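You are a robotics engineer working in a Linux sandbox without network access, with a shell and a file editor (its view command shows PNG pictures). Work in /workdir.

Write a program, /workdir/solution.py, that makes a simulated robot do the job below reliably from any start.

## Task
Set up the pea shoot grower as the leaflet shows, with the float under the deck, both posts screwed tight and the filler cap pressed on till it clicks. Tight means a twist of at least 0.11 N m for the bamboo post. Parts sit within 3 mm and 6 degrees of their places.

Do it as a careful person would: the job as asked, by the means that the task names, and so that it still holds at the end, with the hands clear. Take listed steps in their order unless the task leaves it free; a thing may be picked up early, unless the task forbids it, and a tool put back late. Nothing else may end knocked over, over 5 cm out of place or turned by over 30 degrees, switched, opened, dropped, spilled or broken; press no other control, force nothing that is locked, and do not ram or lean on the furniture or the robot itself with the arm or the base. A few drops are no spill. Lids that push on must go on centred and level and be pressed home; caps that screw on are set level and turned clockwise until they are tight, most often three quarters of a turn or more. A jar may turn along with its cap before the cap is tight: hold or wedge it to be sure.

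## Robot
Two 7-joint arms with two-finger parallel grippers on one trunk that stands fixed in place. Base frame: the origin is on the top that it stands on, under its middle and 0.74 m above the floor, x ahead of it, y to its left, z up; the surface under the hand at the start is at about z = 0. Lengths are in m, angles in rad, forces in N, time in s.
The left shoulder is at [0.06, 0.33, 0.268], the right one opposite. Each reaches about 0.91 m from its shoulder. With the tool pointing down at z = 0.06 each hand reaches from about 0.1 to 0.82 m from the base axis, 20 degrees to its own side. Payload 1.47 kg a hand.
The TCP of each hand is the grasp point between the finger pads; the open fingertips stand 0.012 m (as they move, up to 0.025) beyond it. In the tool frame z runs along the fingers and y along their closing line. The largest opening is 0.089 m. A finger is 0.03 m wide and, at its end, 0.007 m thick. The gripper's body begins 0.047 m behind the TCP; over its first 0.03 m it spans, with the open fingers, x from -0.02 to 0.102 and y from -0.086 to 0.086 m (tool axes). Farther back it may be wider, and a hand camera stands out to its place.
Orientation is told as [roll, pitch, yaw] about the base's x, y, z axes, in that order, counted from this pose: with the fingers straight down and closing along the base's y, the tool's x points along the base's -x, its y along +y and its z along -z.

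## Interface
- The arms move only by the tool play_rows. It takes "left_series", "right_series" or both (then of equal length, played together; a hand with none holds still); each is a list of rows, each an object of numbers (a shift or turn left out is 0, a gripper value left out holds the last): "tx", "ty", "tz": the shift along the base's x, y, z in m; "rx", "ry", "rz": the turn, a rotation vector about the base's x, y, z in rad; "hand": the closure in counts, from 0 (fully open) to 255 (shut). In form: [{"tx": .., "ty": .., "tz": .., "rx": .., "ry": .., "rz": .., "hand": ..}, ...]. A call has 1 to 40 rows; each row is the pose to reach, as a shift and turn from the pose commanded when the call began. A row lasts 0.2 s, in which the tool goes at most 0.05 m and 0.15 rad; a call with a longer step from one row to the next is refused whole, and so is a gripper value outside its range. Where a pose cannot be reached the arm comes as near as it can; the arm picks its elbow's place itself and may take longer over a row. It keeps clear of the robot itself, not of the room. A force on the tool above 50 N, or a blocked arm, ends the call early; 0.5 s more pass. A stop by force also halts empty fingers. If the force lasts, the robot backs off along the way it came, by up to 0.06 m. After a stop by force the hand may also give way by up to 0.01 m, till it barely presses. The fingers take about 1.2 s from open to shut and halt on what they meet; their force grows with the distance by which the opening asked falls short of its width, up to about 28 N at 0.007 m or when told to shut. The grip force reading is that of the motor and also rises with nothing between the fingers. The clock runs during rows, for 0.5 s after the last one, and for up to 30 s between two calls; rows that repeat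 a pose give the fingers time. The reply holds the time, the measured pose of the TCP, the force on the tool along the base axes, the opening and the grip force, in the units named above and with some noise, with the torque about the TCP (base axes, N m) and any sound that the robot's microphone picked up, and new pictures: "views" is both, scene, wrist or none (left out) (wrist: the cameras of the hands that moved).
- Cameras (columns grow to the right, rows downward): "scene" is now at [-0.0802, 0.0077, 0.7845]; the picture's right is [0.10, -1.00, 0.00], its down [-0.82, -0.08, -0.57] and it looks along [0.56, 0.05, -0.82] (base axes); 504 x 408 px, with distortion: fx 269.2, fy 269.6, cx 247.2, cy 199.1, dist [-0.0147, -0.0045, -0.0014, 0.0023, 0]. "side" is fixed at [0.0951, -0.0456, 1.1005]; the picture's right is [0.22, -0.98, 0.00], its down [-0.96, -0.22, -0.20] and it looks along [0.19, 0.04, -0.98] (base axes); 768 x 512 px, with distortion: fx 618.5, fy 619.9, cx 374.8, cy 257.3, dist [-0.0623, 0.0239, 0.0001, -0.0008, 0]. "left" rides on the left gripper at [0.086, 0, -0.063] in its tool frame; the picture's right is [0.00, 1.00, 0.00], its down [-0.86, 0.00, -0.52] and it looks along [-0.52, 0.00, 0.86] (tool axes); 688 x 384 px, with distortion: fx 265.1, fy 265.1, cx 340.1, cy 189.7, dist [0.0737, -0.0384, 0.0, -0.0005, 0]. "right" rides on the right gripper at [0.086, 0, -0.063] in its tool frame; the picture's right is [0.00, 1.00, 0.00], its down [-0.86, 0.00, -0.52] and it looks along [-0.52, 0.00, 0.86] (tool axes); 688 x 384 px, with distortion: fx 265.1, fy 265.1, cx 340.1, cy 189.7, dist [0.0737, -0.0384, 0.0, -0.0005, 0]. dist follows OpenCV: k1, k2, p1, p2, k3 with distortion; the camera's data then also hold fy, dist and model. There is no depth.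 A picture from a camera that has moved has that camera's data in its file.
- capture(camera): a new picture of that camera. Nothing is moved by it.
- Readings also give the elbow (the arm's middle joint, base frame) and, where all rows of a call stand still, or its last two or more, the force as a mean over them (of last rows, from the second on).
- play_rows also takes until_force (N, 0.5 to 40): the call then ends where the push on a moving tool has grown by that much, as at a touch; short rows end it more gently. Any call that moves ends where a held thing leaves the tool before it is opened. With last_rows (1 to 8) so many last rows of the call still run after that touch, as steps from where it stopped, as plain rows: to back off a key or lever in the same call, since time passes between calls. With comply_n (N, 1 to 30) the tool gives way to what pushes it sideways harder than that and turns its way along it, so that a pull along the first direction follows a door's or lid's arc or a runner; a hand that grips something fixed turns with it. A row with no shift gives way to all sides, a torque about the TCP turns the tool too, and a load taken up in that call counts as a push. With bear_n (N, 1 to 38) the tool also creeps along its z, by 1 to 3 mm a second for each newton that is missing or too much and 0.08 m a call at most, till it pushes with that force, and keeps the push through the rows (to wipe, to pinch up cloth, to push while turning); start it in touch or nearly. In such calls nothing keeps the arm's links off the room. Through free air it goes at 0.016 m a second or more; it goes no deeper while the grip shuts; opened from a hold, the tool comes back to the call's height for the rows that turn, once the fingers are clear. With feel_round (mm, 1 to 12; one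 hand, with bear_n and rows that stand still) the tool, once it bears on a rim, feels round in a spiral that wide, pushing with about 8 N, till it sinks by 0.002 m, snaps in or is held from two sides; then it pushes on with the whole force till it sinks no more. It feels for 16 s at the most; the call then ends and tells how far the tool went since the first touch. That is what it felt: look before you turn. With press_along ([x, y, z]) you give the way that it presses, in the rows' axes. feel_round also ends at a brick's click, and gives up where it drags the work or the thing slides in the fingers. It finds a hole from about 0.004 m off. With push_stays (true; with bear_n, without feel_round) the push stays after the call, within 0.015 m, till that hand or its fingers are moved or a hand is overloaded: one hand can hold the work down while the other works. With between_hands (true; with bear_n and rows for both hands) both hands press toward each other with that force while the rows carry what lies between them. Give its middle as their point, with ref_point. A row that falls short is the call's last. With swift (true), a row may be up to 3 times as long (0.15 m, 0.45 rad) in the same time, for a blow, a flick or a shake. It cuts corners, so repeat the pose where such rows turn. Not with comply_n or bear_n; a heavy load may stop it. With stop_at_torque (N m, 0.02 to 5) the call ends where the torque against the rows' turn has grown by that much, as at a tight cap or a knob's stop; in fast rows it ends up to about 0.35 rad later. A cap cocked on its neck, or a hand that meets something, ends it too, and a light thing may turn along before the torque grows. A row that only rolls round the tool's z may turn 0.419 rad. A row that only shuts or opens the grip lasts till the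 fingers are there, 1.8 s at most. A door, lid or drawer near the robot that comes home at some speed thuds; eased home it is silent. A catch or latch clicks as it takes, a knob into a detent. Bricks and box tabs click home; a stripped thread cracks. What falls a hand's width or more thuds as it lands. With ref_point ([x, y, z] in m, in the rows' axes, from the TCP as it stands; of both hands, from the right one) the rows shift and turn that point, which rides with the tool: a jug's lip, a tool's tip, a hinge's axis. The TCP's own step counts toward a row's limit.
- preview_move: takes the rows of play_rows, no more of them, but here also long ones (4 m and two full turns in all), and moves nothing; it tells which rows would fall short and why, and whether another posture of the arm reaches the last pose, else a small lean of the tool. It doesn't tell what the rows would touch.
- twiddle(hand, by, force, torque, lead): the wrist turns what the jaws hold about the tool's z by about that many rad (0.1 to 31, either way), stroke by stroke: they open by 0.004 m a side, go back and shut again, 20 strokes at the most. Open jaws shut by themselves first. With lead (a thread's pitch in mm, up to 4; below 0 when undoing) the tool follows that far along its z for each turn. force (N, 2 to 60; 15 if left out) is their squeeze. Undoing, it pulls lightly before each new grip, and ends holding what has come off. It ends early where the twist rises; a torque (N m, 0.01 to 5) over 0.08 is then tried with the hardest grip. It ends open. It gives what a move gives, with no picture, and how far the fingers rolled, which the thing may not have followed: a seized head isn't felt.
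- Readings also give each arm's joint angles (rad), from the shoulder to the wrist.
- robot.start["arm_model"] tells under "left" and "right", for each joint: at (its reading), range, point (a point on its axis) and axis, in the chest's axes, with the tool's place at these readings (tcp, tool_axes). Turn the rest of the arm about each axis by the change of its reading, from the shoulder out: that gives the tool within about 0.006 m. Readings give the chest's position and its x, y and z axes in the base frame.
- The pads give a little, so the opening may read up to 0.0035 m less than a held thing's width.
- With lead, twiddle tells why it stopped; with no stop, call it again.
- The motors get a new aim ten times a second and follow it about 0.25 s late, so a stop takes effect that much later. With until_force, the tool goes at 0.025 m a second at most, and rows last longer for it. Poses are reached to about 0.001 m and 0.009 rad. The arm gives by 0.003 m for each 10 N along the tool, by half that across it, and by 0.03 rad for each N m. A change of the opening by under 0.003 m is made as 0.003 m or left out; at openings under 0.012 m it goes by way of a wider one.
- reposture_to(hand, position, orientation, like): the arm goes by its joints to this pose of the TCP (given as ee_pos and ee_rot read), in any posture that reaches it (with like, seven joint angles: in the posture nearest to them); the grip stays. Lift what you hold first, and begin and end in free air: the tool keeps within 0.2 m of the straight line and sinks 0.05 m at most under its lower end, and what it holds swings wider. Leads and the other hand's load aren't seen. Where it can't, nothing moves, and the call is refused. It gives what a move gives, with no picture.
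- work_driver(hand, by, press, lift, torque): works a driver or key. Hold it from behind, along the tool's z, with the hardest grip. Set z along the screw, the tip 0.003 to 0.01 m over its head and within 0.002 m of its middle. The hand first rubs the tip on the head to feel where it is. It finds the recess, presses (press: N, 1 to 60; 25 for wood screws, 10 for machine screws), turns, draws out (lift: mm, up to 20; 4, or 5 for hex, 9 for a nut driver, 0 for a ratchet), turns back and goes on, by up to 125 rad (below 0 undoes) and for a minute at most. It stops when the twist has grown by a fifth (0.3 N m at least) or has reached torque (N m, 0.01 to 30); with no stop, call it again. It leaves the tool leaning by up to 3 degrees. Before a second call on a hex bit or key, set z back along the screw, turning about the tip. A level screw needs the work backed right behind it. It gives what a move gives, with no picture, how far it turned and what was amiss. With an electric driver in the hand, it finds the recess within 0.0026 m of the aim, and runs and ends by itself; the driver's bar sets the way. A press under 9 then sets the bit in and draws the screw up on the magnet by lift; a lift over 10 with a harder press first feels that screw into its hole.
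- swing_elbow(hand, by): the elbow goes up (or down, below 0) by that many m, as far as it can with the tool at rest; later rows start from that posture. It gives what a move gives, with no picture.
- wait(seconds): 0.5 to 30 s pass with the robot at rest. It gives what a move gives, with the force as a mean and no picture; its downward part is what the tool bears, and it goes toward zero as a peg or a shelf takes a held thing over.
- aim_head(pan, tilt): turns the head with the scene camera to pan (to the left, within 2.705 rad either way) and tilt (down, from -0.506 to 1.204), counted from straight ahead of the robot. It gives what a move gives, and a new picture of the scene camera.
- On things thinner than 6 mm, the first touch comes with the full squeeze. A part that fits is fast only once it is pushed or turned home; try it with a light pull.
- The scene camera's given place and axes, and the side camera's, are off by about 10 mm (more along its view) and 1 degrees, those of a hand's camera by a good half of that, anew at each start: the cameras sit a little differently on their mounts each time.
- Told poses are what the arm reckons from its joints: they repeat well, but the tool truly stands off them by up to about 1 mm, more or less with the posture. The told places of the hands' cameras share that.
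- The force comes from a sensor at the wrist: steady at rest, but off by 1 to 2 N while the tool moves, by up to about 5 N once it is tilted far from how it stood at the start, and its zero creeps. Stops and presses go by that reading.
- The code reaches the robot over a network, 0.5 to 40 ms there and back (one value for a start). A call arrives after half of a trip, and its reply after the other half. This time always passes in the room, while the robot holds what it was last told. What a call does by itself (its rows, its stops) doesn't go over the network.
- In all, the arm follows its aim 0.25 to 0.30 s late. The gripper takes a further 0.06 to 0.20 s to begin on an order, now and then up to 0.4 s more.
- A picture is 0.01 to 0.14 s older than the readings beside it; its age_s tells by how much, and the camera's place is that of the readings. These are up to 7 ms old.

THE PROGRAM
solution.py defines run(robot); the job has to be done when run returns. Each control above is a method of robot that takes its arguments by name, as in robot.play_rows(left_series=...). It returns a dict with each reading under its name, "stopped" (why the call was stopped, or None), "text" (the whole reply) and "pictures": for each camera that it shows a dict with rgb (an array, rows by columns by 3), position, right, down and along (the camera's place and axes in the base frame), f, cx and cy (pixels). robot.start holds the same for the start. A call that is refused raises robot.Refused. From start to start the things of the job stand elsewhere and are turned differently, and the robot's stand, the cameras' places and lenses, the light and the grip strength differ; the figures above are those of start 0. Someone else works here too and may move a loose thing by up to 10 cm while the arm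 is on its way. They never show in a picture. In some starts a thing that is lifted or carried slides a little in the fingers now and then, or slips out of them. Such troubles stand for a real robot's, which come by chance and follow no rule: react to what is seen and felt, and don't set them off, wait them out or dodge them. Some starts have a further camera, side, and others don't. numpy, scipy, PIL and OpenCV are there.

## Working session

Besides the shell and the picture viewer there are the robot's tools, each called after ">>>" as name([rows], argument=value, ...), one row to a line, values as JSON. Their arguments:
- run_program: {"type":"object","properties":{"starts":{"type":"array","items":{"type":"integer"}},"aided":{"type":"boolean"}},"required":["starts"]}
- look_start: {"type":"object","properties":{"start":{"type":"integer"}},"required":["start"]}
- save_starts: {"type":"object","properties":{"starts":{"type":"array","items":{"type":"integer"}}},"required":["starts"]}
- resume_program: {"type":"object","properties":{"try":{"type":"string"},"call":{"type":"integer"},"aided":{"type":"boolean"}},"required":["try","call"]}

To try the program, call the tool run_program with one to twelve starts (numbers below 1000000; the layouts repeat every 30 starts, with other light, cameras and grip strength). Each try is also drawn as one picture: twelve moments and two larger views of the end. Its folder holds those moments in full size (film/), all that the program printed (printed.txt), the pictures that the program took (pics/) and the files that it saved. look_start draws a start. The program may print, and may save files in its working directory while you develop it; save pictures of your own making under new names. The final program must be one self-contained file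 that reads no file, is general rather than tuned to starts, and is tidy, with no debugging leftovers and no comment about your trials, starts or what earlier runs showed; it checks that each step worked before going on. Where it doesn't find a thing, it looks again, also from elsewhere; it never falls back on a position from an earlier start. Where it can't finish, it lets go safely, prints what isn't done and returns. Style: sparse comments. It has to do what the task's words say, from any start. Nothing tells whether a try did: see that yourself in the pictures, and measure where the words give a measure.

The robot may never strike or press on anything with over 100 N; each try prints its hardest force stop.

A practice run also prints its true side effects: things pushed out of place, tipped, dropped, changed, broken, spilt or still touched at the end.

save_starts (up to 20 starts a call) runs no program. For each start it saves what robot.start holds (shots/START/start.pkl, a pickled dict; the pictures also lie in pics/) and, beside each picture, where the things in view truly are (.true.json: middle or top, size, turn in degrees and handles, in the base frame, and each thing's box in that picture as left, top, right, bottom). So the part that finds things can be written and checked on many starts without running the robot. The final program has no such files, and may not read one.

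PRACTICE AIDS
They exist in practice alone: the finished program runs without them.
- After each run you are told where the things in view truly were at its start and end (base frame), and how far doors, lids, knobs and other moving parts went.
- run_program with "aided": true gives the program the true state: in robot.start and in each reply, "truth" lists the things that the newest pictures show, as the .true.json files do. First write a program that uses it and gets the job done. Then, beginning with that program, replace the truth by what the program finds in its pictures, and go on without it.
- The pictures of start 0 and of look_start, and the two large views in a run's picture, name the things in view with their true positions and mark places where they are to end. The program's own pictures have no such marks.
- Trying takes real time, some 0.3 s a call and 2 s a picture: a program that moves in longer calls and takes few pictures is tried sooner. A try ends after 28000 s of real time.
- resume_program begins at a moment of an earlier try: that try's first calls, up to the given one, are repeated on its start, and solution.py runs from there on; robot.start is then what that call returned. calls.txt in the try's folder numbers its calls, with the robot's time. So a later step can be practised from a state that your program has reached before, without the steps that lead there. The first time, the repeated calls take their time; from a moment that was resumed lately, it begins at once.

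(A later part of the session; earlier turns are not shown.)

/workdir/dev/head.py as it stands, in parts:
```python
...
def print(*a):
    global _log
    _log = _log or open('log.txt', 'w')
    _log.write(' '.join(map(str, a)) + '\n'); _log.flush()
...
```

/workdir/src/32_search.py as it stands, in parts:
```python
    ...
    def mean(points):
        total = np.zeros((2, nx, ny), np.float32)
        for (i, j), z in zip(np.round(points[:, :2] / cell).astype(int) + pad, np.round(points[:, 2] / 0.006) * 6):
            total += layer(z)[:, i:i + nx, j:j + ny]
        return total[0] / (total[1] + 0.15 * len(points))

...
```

>>> run_program(starts=[65,66,68,38,39,40,41,42,32,44,45,46], aided=true)

```text
start 65: the program ran to its end; ended at 376 s after 307 calls; force stops 0; side effects: none; picture: runs/026_start65/film.png
truly, at the start (base frame, m): grower trough middle [0.359, 0.023, 0.043], turned -47.0 degrees; water float middle [0.252, 0.309, 0.045], turned -90.0 degrees; pot deck middle [0.452, 0.345, 0.031], turned -90.0 degrees; plant pot middle [0.349, -0.21, 0.032], turned -98.0 degrees; seedling middle [0.245, -0.196, 0.041], turned -98.0 degrees; seedling dome middle [0.453, -0.224, 0.043], turned -98.0 degrees; plant pot middle [0.321, -0.289, 0.032], turned -109.0 degrees; seedling middle [0.234, -0.28, 0.041], turned -98.0 degrees; seedling dome middle [0.442, -0.309, 0.043], turned -98.0 degrees; plant pot middle [0.326, -0.379, 0.032], turned -98.0 degrees; seedling middle [0.222, -0.364, 0.041], turned -98.0 degrees; seedling dome middle [0.43, -0.393, 0.043], turned -98.0 degrees; bamboo rail middle [0.347, 0.344, 0.018], turned -90.0 degrees; filler cap middle [0.252, 0.249, 0.012], turned -90.0 degrees; bamboo post middle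 [0.252, 0.439, 0.07], turned -90.0 degrees; bamboo post middle [0.252, 0.374, 0.07], turned -90.0 degrees
truly, at the end (base frame, m): grower trough middle [0.359, 0.023, 0.043], turned -47.0 degrees; water float middle [0.252, 0.309, 0.045], turned -90.0 degrees; pot deck middle [0.452, 0.345, 0.031], turned -90.0 degrees; plant pot middle [0.349, -0.21, 0.032], turned -98.0 degrees; seedling middle [0.246, -0.197, 0.041], turned -101.0 degrees; seedling dome middle [0.453, -0.224, 0.043], turned -98.0 degrees; plant pot middle [0.321, -0.289, 0.032], turned -109.0 degrees; seedling middle [0.231, -0.281, 0.041], turned -101.0 degrees; seedling dome middle [0.442, -0.309, 0.043], turned -98.0 degrees; plant pot middle [0.326, -0.379, 0.032], turned -98.0 degrees; seedling middle [0.22, -0.364, 0.041], turned -101.0 degrees; seedling dome middle [0.43, -0.393, 0.043], turned -98.0 degrees; bamboo rail middle [0.347, 0.344, 0.018], turned -90.0 degrees; filler cap middle [0.252, 0.249, 0.012], turned -90.0 degrees; bamboo post middle [0.252, 0.439, 0.07], turned -90.0 degrees; bamboo post middle [0.252, 0.374, 0.07], turned -90.0 degrees
real 653 cpu 2

start 66: the program ran to its end; ended at 366 s after 276 calls; force stops 0; side effects: none; picture: runs/026_start66/film.png
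truly, at the start (base frame, m): grower trough middle [0.321, 0.018, 0.043], turned -21.0 degrees; water float middle [0.232, 0.338, 0.045], turned -98.0 degrees; pot deck middle [0.435, 0.345, 0.031], turned -98.0 degrees; plant pot middle [0.35, -0.187, 0.032], turned -87.0 degrees; seedling middle [0.245, -0.192, 0.041], turned -87.0 degrees; seedling dome middle [0.455, -0.181, 0.043], turned -87.0 degrees; plant pot middle [0.355, -0.272, 0.032], turned -87.0 degrees; seedling middle [0.25, -0.277, 0.041], turned -87.0 degrees; seedling dome middle [0.459, -0.266, 0.043], turned -87.0 degrees; plant pot middle [0.359, -0.357, 0.032], turned -87.0 degrees; seedling middle [0.254, -0.362, 0.041], turned -87.0 degrees; seedling dome middle [0.464, -0.351, 0.043], turned -87.0 degrees; bamboo rail middle [0.331, 0.359, 0.018], turned -98.0 degrees; filler cap middle [0.223, 0.278, 0.012], turned -98.0 degrees; bamboo post middle [0.25, 0.466, 0.07], turned -98.0 degrees; bamboo post middle [0.241, 0.402, 0.07], turned -98.0 degrees
truly, at the end (base frame, m): grower trough middle [0.321, 0.018, 0.043], turned -21.0 degrees; water float middle [0.232, 0.338, 0.045], turned -98.0 degrees; pot deck middle [0.435, 0.345, 0.031], turned -98.0 degrees; plant pot middle [0.35, -0.187, 0.032], turned -87.0 degrees; seedling middle [0.245, -0.192, 0.041], turned -83.0 degrees; seedling dome middle [0.455, -0.181, 0.043], turned -87.0 degrees; plant pot middle [0.355, -0.272, 0.032], turned -87.0 degrees; seedling middle [0.248, -0.276, 0.041], turned -84.0 degrees; seedling dome middle [0.46, -0.266, 0.043], turned -87.0 degrees; plant pot middle [0.359, -0.357, 0.032], turned -87.0 degrees; seedling middle [0.253, -0.361, 0.041], turned -84.0 degrees; seedling dome middle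 [0.464, -0.351, 0.043], turned -87.0 degrees; bamboo rail middle [0.331, 0.359, 0.018], turned -98.0 degrees; filler cap middle [0.223, 0.278, 0.012], turned -98.0 degrees; bamboo post middle [0.25, 0.466, 0.07], turned -98.0 degrees; bamboo post middle [0.241, 0.402, 0.07], turned -98.0 degrees
real 635 cpu 2

start 68: the program ran to its end; ended at 390 s after 307 calls; force stops 0; side effects: none; picture: runs/026_start68/film.png
truly, at the start (base frame, m): grower trough middle [0.289, 0.079, 0.043], turned 147.0 degrees; water float middle [0.199, 0.344, 0.045], turned -89.0 degrees; pot deck middle [0.398, 0.381, 0.031], turned -90.0 degrees; plant pot middle [0.295, -0.135, 0.032], turned -89.0 degrees; seedling middle [0.19, -0.137, 0.041], turned -89.0 degrees; seedling dome middle [0.4, -0.134, 0.043], turned -89.0 degrees; plant pot middle [0.297, -0.22, 0.032], turned -89.0 degrees; seedling middle [0.192, -0.222, 0.041], turned -89.0 degrees; seedling dome middle [0.402, -0.219, 0.043], turned -89.0 degrees; plant pot middle [0.298, -0.305, 0.032], turned -89.0 degrees; seedling middle [0.193, -0.307, 0.041], turned -89.0 degrees; seedling dome middle [0.403, -0.304, 0.043], turned -89.0 degrees; bamboo rail middle [0.294, 0.38, 0.018], turned -89.0 degrees; filler cap middle [0.199, 0.284, 0.012], turned -89.0 degrees; bamboo post middle [0.198, 0.474, 0.07], turned -89.0 degrees; bamboo post middle [0.198, 0.409, 0.07], turned -89.0 degrees
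truly, at the end (base frame, m): grower trough middle [0.289, 0.079, 0.043], turned 147.0 degrees; water float middle [0.199, 0.344, 0.045], turned -89.0 degrees; pot deck middle [0.398, 0.381, 0.031], turned -90.0 degrees; plant pot middle [0.296, -0.135, 0.032], turned -89.0 degrees; seedling middle [0.188, -0.137, 0.041], turned -87.0 degrees; seedling dome middle [0.4, -0.134, 0.043], turned -89.0 degrees; plant pot middle [0.297, -0.22, 0.032], turned -89.0 degrees; seedling middle [0.19, -0.222, 0.041], turned -86.0 degrees; seedling dome middle [0.402, -0.219, 0.043], turned -89.0 degrees; plant pot middle [0.298, -0.305, 0.032], turned -89.0 degrees; seedling middle [0.189, -0.308, 0.041], turned -84.0 degrees; seedling dome middle [0.403, -0.304, 0.043], turned -89.0 degrees; bamboo rail middle [0.294, 0.38, 0.018], turned -89.0 degrees; filler cap middle [0.199, 0.284, 0.012], turned -89.0 degrees; bamboo post middle [0.198, 0.474, 0.07], turned -89.0 degrees; bamboo post middle [0.198, 0.409, 0.07], turned -89.0 degrees
real 657 cpu 2

start 38: the program ran to its end; ended at 378 s after 307 calls; force stops 0; side effects: none; picture: runs/026_start38/film.png
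truly, at the start (base frame, m): grower trough middle [0.289, 0.079, 0.043], turned 147.0 degrees; water float middle [0.199, 0.344, 0.045], turned -89.0 degrees; pot deck middle [0.398, 0.381, 0.031], turned -90.0 degrees; plant pot middle [0.295, -0.135, 0.032], turned -89.0 degrees; seedling middle [0.19, -0.137, 0.041], turned -89.0 degrees; seedling dome middle [0.4, -0.134, 0.043], turned -89.0 degrees; plant pot middle [0.297, -0.22, 0.032], turned -89.0 degrees; seedling middle [0.192, -0.222, 0.041], turned -89.0 degrees; seedling dome middle [0.402, -0.219, 0.043], turned -89.0 degrees; plant pot middle [0.298, -0.305, 0.032], turned -89.0 degrees; seedling middle [0.193, -0.307, 0.041], turned -89.0 degrees; seedling dome middle [0.403, -0.304, 0.043], turned -89.0 degrees; bamboo rail middle [0.294, 0.38, 0.018], turned -89.0 degrees; filler cap middle [0.199, 0.284, 0.012], turned -89.0 degrees; bamboo post middle [0.198, 0.474, 0.07], turned -89.0 degrees; bamboo post middle [0.198, 0.409, 0.07], turned -89.0 degrees
truly, at the end (base frame, m): grower trough middle [0.289, 0.079, 0.043], turned 147.0 degrees; water float middle [0.199, 0.344, 0.045], turned -89.0 degrees; pot deck middle [0.398, 0.381, 0.031], turned -90.0 degrees; plant pot middle [0.296, -0.135, 0.032], turned -89.0 degrees; seedling middle [0.189, -0.136, 0.041], turned -85.0 degrees; seedling dome middle [0.401, -0.134, 0.043], turned -89.0 degrees; plant pot middle [0.297, -0.22, 0.032], turned -89.0 degrees; seedling middle [0.191, -0.222, 0.041], turned -88.0 degrees; seedling dome middle [0.402, -0.219, 0.043], turned -89.0 degrees; plant pot middle [0.298, -0.305, 0.032], turned -89.0 degrees; seedling middle [0.192, -0.308, 0.041], turned -88.0 degrees; seedling dome middle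 [0.403, -0.304, 0.043], turned -89.0 degrees; bamboo rail middle [0.294, 0.38, 0.018], turned -89.0 degrees; filler cap middle [0.199, 0.284, 0.012], turned -89.0 degrees; bamboo post middle [0.198, 0.474, 0.07], turned -89.0 degrees; bamboo post middle [0.198, 0.409, 0.07], turned -89.0 degrees
real 636 cpu 2

start 39: the program ran to its end; ended at 318 s after 247 calls; force stops 0; side effects: none; picture: runs/026_start39/film.png
truly, at the start (base frame, m): grower trough middle [0.294, 0.031, 0.043], turned 99.0 degrees; water float middle [0.248, 0.305, 0.045], turned -84.0 degrees; pot deck middle [0.443, 0.36, 0.031], turned -84.0 degrees; plant pot middle [0.336, -0.196, 0.032], turned -87.0 degrees; seedling middle [0.231, -0.201, 0.041], turned -87.0 degrees; seedling dome middle [0.44, -0.192, 0.043], turned -87.0 degrees; plant pot middle [0.34, -0.281, 0.032], turned -87.0 degrees; seedling middle [0.235, -0.286, 0.041], turned -87.0 degrees; seedling dome middle [0.444, -0.276, 0.043], turned -87.0 degrees; plant pot middle [0.344, -0.366, 0.032], turned -87.0 degrees; seedling middle [0.239, -0.371, 0.041], turned -87.0 degrees; seedling dome middle [0.448, -0.361, 0.043], turned -87.0 degrees; bamboo rail middle [0.339, 0.35, 0.018], turned -84.0 degrees; filler cap middle [0.254, 0.246, 0.012], turned -84.0 degrees; bamboo post middle [0.235, 0.435, 0.07], turned -84.0 degrees; bamboo post middle [0.241, 0.37, 0.07], turned -84.0 degrees
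truly, at the end (base frame, m): grower trough middle [0.294, 0.031, 0.043], turned 99.0 degrees; water float middle [0.248, 0.305, 0.045], turned -84.0 degrees; pot deck middle [0.443, 0.36, 0.031], turned -84.0 degrees; plant pot middle [0.336, -0.196, 0.032], turned -87.0 degrees; seedling middle [0.229, -0.201, 0.041], turned -86.0 degrees; seedling dome middle [0.44, -0.192, 0.043], turned -87.0 degrees; plant pot middle [0.34, -0.281, 0.032], turned -87.0 degrees; seedling middle [0.232, -0.286, 0.041], turned -79.0 degrees; seedling dome middle [0.444, -0.276, 0.043], turned -87.0 degrees; plant pot middle [0.344, -0.366, 0.032], turned -87.0 degrees; seedling middle [0.237, -0.372, 0.041], turned -83.0 degrees; seedling dome middle [0.448, -0.361, 0.043], turned -87.0 degrees; bamboo rail middle [0.339, 0.35, 0.018], turned -84.0 degrees; filler cap middle [0.254, 0.246, 0.012], turned -84.0 degrees; bamboo post middle [0.235, 0.435, 0.07], turned -84.0 degrees; bamboo post middle [0.241, 0.37, 0.07], turned -84.0 degrees
real 562 cpu 1

start 40: the program ran to its end; ended at 402 s after 307 calls; force stops 0; side effects: none; picture: runs/026_start40/film.png
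truly, at the start (base frame, m): grower trough middle [0.322, 0.014, 0.043], turned 17.0 degrees; water float middle [0.253, 0.252, 0.045], turned -91.0 degrees; pot deck middle [0.453, 0.285, 0.031], turned -91.0 degrees; plant pot middle [0.356, -0.21, 0.032], turned -90.0 degrees; seedling middle [0.251, -0.21, 0.041], turned -90.0 degrees; seedling dome middle [0.461, -0.209, 0.043], turned -90.0 degrees; plant pot middle [0.37, -0.303, 0.032], turned -70.0 degrees; seedling middle [0.251, -0.295, 0.041], turned -90.0 degrees; seedling dome middle [0.461, -0.294, 0.043], turned -90.0 degrees; plant pot middle [0.356, -0.38, 0.032], turned -90.0 degrees; seedling middle [0.251, -0.38, 0.041], turned -90.0 degrees; seedling dome middle [0.461, -0.379, 0.043], turned -90.0 degrees; bamboo rail middle [0.348, 0.286, 0.018], turned -91.0 degrees; filler cap middle [0.252, 0.192, 0.012], turned -91.0 degrees; bamboo post middle [0.254, 0.382, 0.07], turned -91.0 degrees; bamboo post middle [0.254, 0.317, 0.07], turned -91.0 degrees
truly, at the end (base frame, m): grower trough middle [0.322, 0.014, 0.043], turned 17.0 degrees; water float middle [0.253, 0.252, 0.045], turned -91.0 degrees; pot deck middle [0.453, 0.285, 0.031], turned -91.0 degrees; plant pot middle [0.356, -0.21, 0.032], turned -90.0 degrees; seedling middle [0.246, -0.211, 0.041], turned -89.0 degrees; seedling dome middle [0.461, -0.209, 0.043], turned -90.0 degrees; plant pot middle [0.37, -0.303, 0.032], turned -70.0 degrees; seedling middle [0.25, -0.295, 0.041], turned -90.0 degrees; seedling dome middle [0.461, -0.294, 0.043], turned -90.0 degrees; plant pot middle [0.357, -0.38, 0.032], turned -90.0 degrees; seedling middle [0.25, -0.379, 0.041], turned -89.0 degrees; seedling dome middle [0.462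, -0.379, 0.043], turned -90.0 degrees; bamboo rail middle [0.348, 0.286, 0.018], turned -91.0 degrees; filler cap middle [0.252, 0.192, 0.012], turned -91.0 degrees; bamboo post middle [0.254, 0.382, 0.07], turned -91.0 degrees; bamboo post middle [0.254, 0.317, 0.07], turned -91.0 degrees
real 691 cpu 2

start 41: the program ran to its end; ended at 287 s after 226 calls; force stops 0; side effects: none; picture: runs/026_start41/film.png
truly, at the start (base frame, m): grower trough middle [0.358, 0.016, 0.043], turned -83.0 degrees; water float middle [0.241, 0.295, 0.045], turned -96.0 degrees; pot deck middle [0.444, 0.31, 0.031], turned -96.0 degrees; plant pot middle [0.35, -0.195, 0.032], turned -92.0 degrees; seedling middle [0.245, -0.191, 0.041], turned -92.0 degrees; seedling dome middle [0.455, -0.199, 0.043], turned -92.0 degrees; plant pot middle [0.316, -0.281, 0.032], turned 78.0 degrees; seedling middle [0.241, -0.276, 0.041], turned -92.0 degrees; seedling dome middle [0.451, -0.284, 0.043], turned -92.0 degrees; plant pot middle [0.343, -0.365, 0.032], turned -92.0 degrees; seedling middle [0.238, -0.361, 0.041], turned -92.0 degrees; seedling dome middle [0.448, -0.369, 0.043], turned -92.0 degrees; bamboo rail middle [0.339, 0.32, 0.018], turned -96.0 degrees; filler cap middle [0.235, 0.235, 0.012], turned -96.0 degrees; bamboo post middle [0.254, 0.424, 0.07], turned -96.0 degrees; bamboo post middle [0.247, 0.359, 0.07], turned -96.0 degrees
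truly, at the end (base frame, m): grower trough middle [0.358, 0.016, 0.043], turned -83.0 degrees; water float middle [0.241, 0.295, 0.045], turned -96.0 degrees; pot deck middle [0.444, 0.31, 0.031], turned -96.0 degrees; plant pot middle [0.35, -0.195, 0.032], turned -92.0 degrees; seedling middle [0.244, -0.192, 0.041], turned -93.0 degrees; seedling dome middle [0.455, -0.199, 0.043], turned -92.0 degrees; plant pot middle [0.316, -0.281, 0.032], turned 78.0 degrees; seedling middle [0.241, -0.276, 0.041], turned -94.0 degrees; seedling dome middle [0.451, -0.284, 0.043], turned -92.0 degrees; plant pot middle [0.343, -0.365, 0.032], turned -92.0 degrees; seedling middle [0.233, -0.362, 0.041], turned -96.0 degrees; seedling dome middle [0.448, -0.369, 0.043], turned -92.0 degrees; bamboo rail middle [0.339, 0.32, 0.018], turned -96.0 degrees; filler cap middle [0.235, 0.235, 0.012], turned -96.0 degrees; bamboo post middle [0.254, 0.424, 0.07], turned -96.0 degrees; bamboo post middle [0.247, 0.359, 0.07], turned -96.0 degrees
real 510 cpu 2

start 42: the program ran to its end; ended at 390 s after 307 calls; force stops 0; side effects: none; picture: runs/026_start42/film.png
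truly, at the start (base frame, m): grower trough middle [0.342, -0.016, 0.043], turned 15.0 degrees; water float middle [0.24, 0.31, 0.045], turned -83.0 degrees; pot deck middle [0.435, 0.368, 0.031], turned -84.0 degrees; plant pot middle [0.355, -0.211, 0.032], turned -97.0 degrees; seedling middle [0.251, -0.198, 0.041], turned -97.0 degrees; seedling dome middle [0.46, -0.224, 0.043], turned -97.0 degrees; plant pot middle [0.345, -0.295, 0.032], turned -97.0 degrees; seedling middle [0.241, -0.282, 0.041], turned -97.0 degrees; seedling dome middle [0.449, -0.308, 0.043], turned -97.0 degrees; plant pot middle [0.334, -0.38, 0.032], turned -97.0 degrees; seedling middle [0.23, -0.367, 0.041], turned -97.0 degrees; seedling dome middle [0.439, -0.393, 0.043], turned -97.0 degrees; bamboo rail middle [0.331, 0.356, 0.018], turned -83.0 degrees; filler cap middle [0.247, 0.251, 0.012], turned -83.0 degrees; bamboo post middle [0.225, 0.44, 0.07], turned -83.0 degrees; bamboo post middle [0.233, 0.375, 0.07], turned -83.0 degrees
truly, at the end (base frame, m): grower trough middle [0.342, -0.016, 0.043], turned 15.0 degrees; water float middle [0.24, 0.31, 0.045], turned -83.0 degrees; pot deck middle [0.435, 0.368, 0.031], turned -84.0 degrees; plant pot middle [0.355, -0.211, 0.032], turned -97.0 degrees; seedling middle [0.252, -0.197, 0.041], turned -101.0 degrees; seedling dome middle [0.46, -0.224, 0.043], turned -97.0 degrees; plant pot middle [0.345, -0.295, 0.032], turned -97.0 degrees; seedling middle [0.238, -0.28, 0.041], turned -102.0 degrees; seedling dome middle [0.449, -0.308, 0.043], turned -97.0 degrees; plant pot middle [0.334, -0.38, 0.032], turned -97.0 degrees; seedling middle [0.226, -0.366, 0.041], turned -101.0 degrees; seedling dome middle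 [0.439, -0.393, 0.043], turned -97.0 degrees; bamboo rail middle [0.331, 0.356, 0.018], turned -83.0 degrees; filler cap middle [0.247, 0.251, 0.012], turned -83.0 degrees; bamboo post middle [0.225, 0.44, 0.07], turned -83.0 degrees; bamboo post middle [0.233, 0.375, 0.07], turned -83.0 degrees
real 673 cpu 2

start 32: the program ran to its end; ended at 327 s after 261 calls; force stops 0; side effects: grow plug broken; picture: runs/026_start32/film.png
truly, at the start (base frame, m): grower trough middle [0.323, -0.002, 0.043], turned -162.0 degrees; water float middle [0.25, 0.257, 0.045], turned -81.0 degrees; pot deck middle [0.442, 0.322, 0.031], turned -81.0 degrees; plant pot middle [0.346, -0.192, 0.032], turned -86.0 degrees; seedling middle [0.242, -0.2, 0.041], turned -86.0 degrees; seedling dome middle [0.451, -0.184, 0.043], turned -86.0 degrees; plant pot middle [0.368, -0.284, 0.032], turned -84.0 degrees; seedling middle [0.248, -0.285, 0.041], turned -86.0 degrees; seedling dome middle [0.457, -0.269, 0.043], turned -86.0 degrees; plant pot middle [0.359, -0.362, 0.032], turned -86.0 degrees; seedling middle [0.254, -0.37, 0.041], turned -86.0 degrees; seedling dome middle [0.464, -0.354, 0.043], turned -86.0 degrees; bamboo rail middle [0.338, 0.306, 0.018], turned -81.0 degrees; filler cap middle [0.259, 0.197, 0.012], turned -81.0 degrees; bamboo post middle [0.23, 0.385, 0.07], turned -81.0 degrees; bamboo post middle [0.24, 0.321, 0.07], turned -81.0 degrees
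truly, at the end (base frame, m): grower trough middle [0.323, -0.002, 0.043], turned -162.0 degrees; water float middle [0.25, 0.257, 0.045], turned -81.0 degrees; pot deck middle [0.442, 0.322, 0.031], turned -81.0 degrees; plant pot middle [0.346, -0.192, 0.032], turned -86.0 degrees; seedling middle [0.239, -0.203, 0.041], turned -80.0 degrees; seedling dome middle [0.451, -0.184, 0.043], turned -86.0 degrees; plant pot middle [0.368, -0.284, 0.032], turned -84.0 degrees; seedling middle [0.247, -0.285, 0.041], turned -79.0 degrees; seedling dome middle [0.458, -0.269, 0.043], turned -86.0 degrees; plant pot middle [0.359, -0.362, 0.032], turned -86.0 degrees; seedling middle [0.248, -0.371, 0.041], turned -81.0 degrees; seedling dome middle [0.464, -0.354, 0.043], turned -86.0 degrees; bamboo rail middle [0.338, 0.306, 0.018], turned -81.0 degrees; filler cap middle [0.259, 0.197, 0.012], turned -81.0 degrees; bamboo post middle [0.23, 0.385, 0.07], turned -81.0 degrees; bamboo post middle [0.24, 0.321, 0.07], turned -81.0 degrees
real 581 cpu 1

start 44: the program ran to its end; ended at 385 s after 307 calls; force stops 0; side effects: none; picture: runs/026_start44/film.png
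truly, at the start (base frame, m): grower trough middle [0.34, -0.023, 0.043], turned 123.0 degrees; water float middle [0.199, 0.255, 0.045], turned -91.0 degrees; pot deck middle [0.399, 0.287, 0.031], turned -91.0 degrees; plant pot middle [0.305, -0.26, 0.032], turned -91.0 degrees; seedling middle [0.2, -0.259, 0.041], turned -91.0 degrees; seedling dome middle [0.41, -0.261, 0.043], turned -91.0 degrees; plant pot middle [0.304, -0.345, 0.032], turned -91.0 degrees; seedling middle [0.199, -0.343, 0.041], turned -91.0 degrees; seedling dome middle [0.409, -0.346, 0.043], turned -91.0 degrees; plant pot middle [0.303, -0.43, 0.032], turned -91.0 degrees; seedling middle [0.198, -0.428, 0.041], turned -91.0 degrees; seedling dome middle [0.408, -0.431, 0.043], turned -91.0 degrees; bamboo rail middle [0.294, 0.288, 0.018], turned -91.0 degrees; filler cap middle [0.198, 0.195, 0.012], turned -91.0 degrees; bamboo post middle [0.2, 0.385, 0.07], turned -91.0 degrees; bamboo post middle [0.199, 0.32, 0.07], turned -91.0 degrees
truly, at the end (base frame, m): grower trough middle [0.34, -0.023, 0.043], turned 123.0 degrees; water float middle [0.199, 0.255, 0.045], turned -91.0 degrees; pot deck middle [0.399, 0.287, 0.031], turned -91.0 degrees; plant pot middle [0.305, -0.26, 0.032], turned -91.0 degrees; seedling middle [0.196, -0.26, 0.041], turned -93.0 degrees; seedling dome middle [0.41, -0.261, 0.043], turned -91.0 degrees; plant pot middle [0.304, -0.345, 0.032], turned -91.0 degrees; seedling middle [0.195, -0.342, 0.041], turned -91.0 degrees; seedling dome middle [0.409, -0.346, 0.043], turned -91.0 degrees; plant pot middle [0.303, -0.43, 0.032], turned -91.0 degrees; seedling middle [0.196, -0.427, 0.041], turned -91.0 degrees; seedling dome middle [0.408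, -0.431, 0.043], turned -91.0 degrees; bamboo rail middle [0.294, 0.288, 0.018], turned -91.0 degrees; filler cap middle [0.198, 0.195, 0.012], turned -91.0 degrees; bamboo post middle [0.2, 0.385, 0.07], turned -91.0 degrees; bamboo post middle [0.199, 0.32, 0.07], turned -91.0 degrees
real 667 cpu 2

start 45: the program ran to its end; ended at 362 s after 296 calls; force stops 0; side effects: none; picture: runs/026_start45/film.png
truly, at the start (base frame, m): grower trough middle [0.338, 0.013, 0.043], turned -146.0 degrees; water float middle [0.242, 0.303, 0.045], turned -96.0 degrees; pot deck middle [0.444, 0.317, 0.031], turned -96.0 degrees; plant pot middle [0.363, -0.195, 0.032], turned -90.0 degrees; seedling middle [0.258, -0.195, 0.041], turned -90.0 degrees; seedling dome middle [0.468, -0.195, 0.043], turned -90.0 degrees; plant pot middle [0.363, -0.28, 0.032], turned -90.0 degrees; seedling middle [0.258, -0.28, 0.041], turned -90.0 degrees; seedling dome middle [0.468, -0.28, 0.043], turned -90.0 degrees; plant pot middle [0.363, -0.365, 0.032], turned -90.0 degrees; seedling middle [0.258, -0.365, 0.041], turned -90.0 degrees; seedling dome middle [0.468, -0.365, 0.043], turned -90.0 degrees; bamboo rail middle [0.34, 0.328, 0.018], turned -96.0 degrees; filler cap middle [0.235, 0.243, 0.012], turned -96.0 degrees; bamboo post middle [0.255, 0.432, 0.07], turned -96.0 degrees; bamboo post middle [0.248, 0.367, 0.07], turned -96.0 degrees
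truly, at the end (base frame, m): grower trough middle [0.338, 0.013, 0.043], turned -146.0 degrees; water float middle [0.242, 0.303, 0.045], turned -96.0 degrees; pot deck middle [0.444, 0.317, 0.031], turned -96.0 degrees; plant pot middle [0.363, -0.195, 0.032], turned -90.0 degrees; seedling middle [0.261, -0.192, 0.041], turned -90.0 degrees; seedling dome middle [0.468, -0.195, 0.043], turned -90.0 degrees; plant pot middle [0.363, -0.28, 0.032], turned -90.0 degrees; seedling middle [0.255, -0.281, 0.041], turned -90.0 degrees; seedling dome middle [0.468, -0.28, 0.043], turned -90.0 degrees; plant pot middle [0.363, -0.365, 0.032], turned -90.0 degrees; seedling middle [0.257, -0.364, 0.041], turned -89.0 degrees; seedling dome middle [0.468, -0.365, 0.043], turned -90.0 degrees; bamboo rail middle [0.34, 0.328, 0.018], turned -96.0 degrees; filler cap middle [0.235, 0.243, 0.012], turned -96.0 degrees; bamboo post middle [0.255, 0.432, 0.07], turned -96.0 degrees; bamboo post middle [0.248, 0.367, 0.07], turned -96.0 degrees
real 620 cpu 2

start 46: the program ran to its end; ended at 217 s after 157 calls; force stops 0; side effects: grow plug broken; picture: runs/026_start46/film.png
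truly, at the start (base frame, m): grower trough middle [0.339, -0.007, 0.043], turned -175.0 degrees; water float middle [0.227, 0.243, 0.045], turned -93.0 degrees; pot deck middle [0.428, 0.268, 0.031], turned -93.0 degrees; plant pot middle [0.341, -0.206, 0.032], turned -90.0 degrees; seedling middle [0.236, -0.206, 0.041], turned -90.0 degrees; seedling dome middle [0.446, -0.207, 0.043], turned -90.0 degrees; plant pot middle [0.34, -0.291, 0.032], turned -90.0 degrees; seedling middle [0.235, -0.291, 0.041], turned -90.0 degrees; seedling dome middle [0.445, -0.292, 0.043], turned -90.0 degrees; plant pot middle [0.34, -0.376, 0.032], turned -90.0 degrees; seedling middle [0.235, -0.376, 0.041], turned -90.0 degrees; seedling dome middle [0.445, -0.377, 0.043], turned -90.0 degrees; bamboo rail middle [0.323, 0.273, 0.018], turned -93.0 degrees; filler cap middle [0.223, 0.183, 0.012], turned -93.0 degrees; bamboo post middle [0.234, 0.373, 0.07], turned -93.0 degrees; bamboo post middle [0.23, 0.308, 0.07], turned -93.0 degrees
truly, at the end (base frame, m): grower trough middle [0.339, -0.007, 0.043], turned -175.0 degrees; water float middle [0.227, 0.243, 0.045], turned -93.0 degrees; pot deck middle [0.428, 0.268, 0.031], turned -93.0 degrees; plant pot middle [0.341, -0.206, 0.032], turned -90.0 degrees; seedling middle [0.235, -0.206, 0.041], turned -90.0 degrees; seedling dome middle [0.446, -0.207, 0.043], turned -90.0 degrees; plant pot middle [0.34, -0.291, 0.032], turned -90.0 degrees; seedling middle [0.235, -0.291, 0.041], turned -90.0 degrees; seedling dome middle [0.445, -0.292, 0.043], turned -90.0 degrees; plant pot middle [0.34, -0.376, 0.032], turned -90.0 degrees; seedling middle [0.234, -0.375, 0.041], turned -91.0 degrees; seedling dome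 middle [0.445, -0.377, 0.043], turned -90.0 degrees; bamboo rail middle [0.323, 0.273, 0.018], turned -93.0 degrees; filler cap middle [0.223, 0.183, 0.012], turned -93.0 degrees; bamboo post middle [0.234, 0.373, 0.07], turned -93.0 degrees; bamboo post middle [0.23, 0.308, 0.07], turned -93.0 degrees
real 405 cpu 1
```

```bash
cd /workdir && python3 - <<'E'
import glob, numpy as np, collections
tot=collections.defaultdict(lambda:[0,0])
rows=[]
for f in sorted(glob.glob('runs/026_*/exp.txt')):
    by=collections.defaultdict(list)
    for l in open(f): by[int(l.split()[0])].append(l.strip())
    for c,L in by.items():
        F=np.array([[float(x.split('/')[1]) for x in l.split() if '/' in x][:2] for l in L if 'EVENT' not in l]).reshape(-1,2)
        W=[float(l.split()[2].split('/')[0]) for l in L]
        ev=[l for l in L if 'EVENT' in l]; tot[c][0]+=len(L); tot[c][1]+=len(ev)
        rows.append((c,f[14:16],len(L),'w %.1f-%.1f'%(min(W),max(W)),'F %.1f %.1f %.1f | lift %.1f %.1f'%(F[:,0].min(),F[:,0].mean(),F[:,0].max(),F[:,1].min(),F[:,1].max()) if len(F) else '',ev))
for r in sorted(rows): print(*r)
print(dict(tot))
E
```

```text
160 32 20 w 34.3-34.8 F 2.2 2.7 3.4 | lift 2.2 3.3 []
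160 38 20 w 34.8-35.1 F 2.4 3.1 4.6 | lift 2.2 4.3 []
160 39 8 w 34.7-36.0 F 3.0 3.7 4.5 | lift 2.9 5.1 ['160 7 36.0/1.5 LEFT 34.7/3.7 34.7/3.6 EVENT']
160 41 4 w 34.7-42.4 F 2.5 3.0 3.6 | lift 2.7 3.7 ['160 3 42.4/0.2 33.3/0.0 LEFT EVENT']
160 42 20 w 34.3-34.8 F 2.1 2.5 3.1 | lift 1.8 3.3 []
160 44 20 w 34.8-35.1 F 2.4 3.1 4.1 | lift 2.4 4.6 []
160 45 18 w 33.9-35.1 F 2.0 2.8 3.5 | lift 2.3 4.0 ['160 17 33.9/1.4 33.1/0.2 LEFT EVENT']
160 46 5 w 34.7-37.4 F 2.8 3.2 3.7 | lift 2.6 3.6 ['160 4 37.4/1.6 LEFT 33.9/1.4 33.9/1.3 EVENT']
160 66 14 w 34.8-41.5 F 2.1 2.9 3.9 | lift 2.3 3.7 ['160 13 41.5/0.1 34.5/1.6 LEFT EVENT']
160 68 20 w 34.7-34.7 F 2.1 2.9 3.9 | lift 2.4 3.6 []
162 32 11 w 33.7-34.8 F 3.4 4.2 5.9 | lift 3.2 5.3 ['162 10 33.7/11.2 34.8/1.5 LEFT EVENT']
162 38 20 w 34.8-34.8 F 3.2 4.4 5.4 | lift 3.6 5.5 []
162 39 20 w 34.3-34.7 F 3.6 5.2 6.0 | lift 4.4 6.9 []
162 40 20 w 34.3-34.8 F 2.5 4.1 5.6 | lift 3.2 5.8 []
162 45 20 w 34.5-34.8 F 3.0 4.1 5.2 | lift 2.9 5.3 []
162 46 5 w 33.9-42.0 F 2.7 4.2 5.6 | lift 2.6 4.6 ['162 4 42.0/0.1 LEFT 32.9/0.0 32.9/0.0 EVENT']
162 65 20 w 34.0-34.3 F 2.9 3.6 4.7 | lift 2.7 4.7 []
162 68 20 w 34.4-34.7 F 3.2 4.1 5.2 | lift 3.1 5.2 []
164 38 20 w 34.3-34.8 F 4.9 5.6 6.1 | lift 4.8 6.7 []
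164 39 20 w 34.0-34.3 F 4.8 6.2 7.5 | lift 5.1 8.3 []
164 40 20 w 34.3-34.3 F 4.6 5.1 5.8 | lift 4.6 5.6 []
164 41 20 w 34.4-34.7 F 4.7 5.6 5.9 | lift 4.8 6.2 []
164 42 20 w 33.6-34.3 F 4.6 5.9 7.1 | lift 4.8 6.9 []
164 44 20 w 34.8-34.8 F 5.1 5.6 6.3 | lift 4.9 6.3 []
164 45 20 w 34.5-34.8 F 3.8 4.6 5.3 | lift 4.2 6.2 []
164 65 20 w 34.0-34.3 F 4.5 5.4 6.0 | lift 3.6 5.9 []
164 66 20 w 34.5-34.5 F 4.3 4.8 5.7 | lift 4.1 6.1 []
166 32 20 w 34.0-34.0 F 5.5 7.4 8.0 | lift 6.1 8.0 []
166 40 20 w 34.0-34.3 F 6.6 7.0 7.5 | lift 6.3 7.8 []
166 41 20 w 34.4-34.4 F 7.2 7.6 8.2 | lift 6.9 7.8 []
166 42 20 w 33.6-34.1 F 6.5 7.4 8.9 | lift 6.3 8.8 []
166 44 20 w 34.3-34.3 F 7.0 7.6 8.2 | lift 7.0 8.0 []
166 46 20 w 33.9-33.9 F 7.3 7.6 8.2 | lift 7.2 8.1 []
166 65 20 w 34.0-34.3 F 4.9 5.5 6.2 | lift 5.1 6.2 []
166 66 20 w 33.9-34.5 F 5.7 6.3 8.0 | lift 5.8 7.9 []
166 68 20 w 34.4-34.4 F 5.1 5.8 7.0 | lift 4.4 7.4 []
{162: [136, 2], 160: [149, 5], 166: [180, 0], 164: [180, 0]}
```

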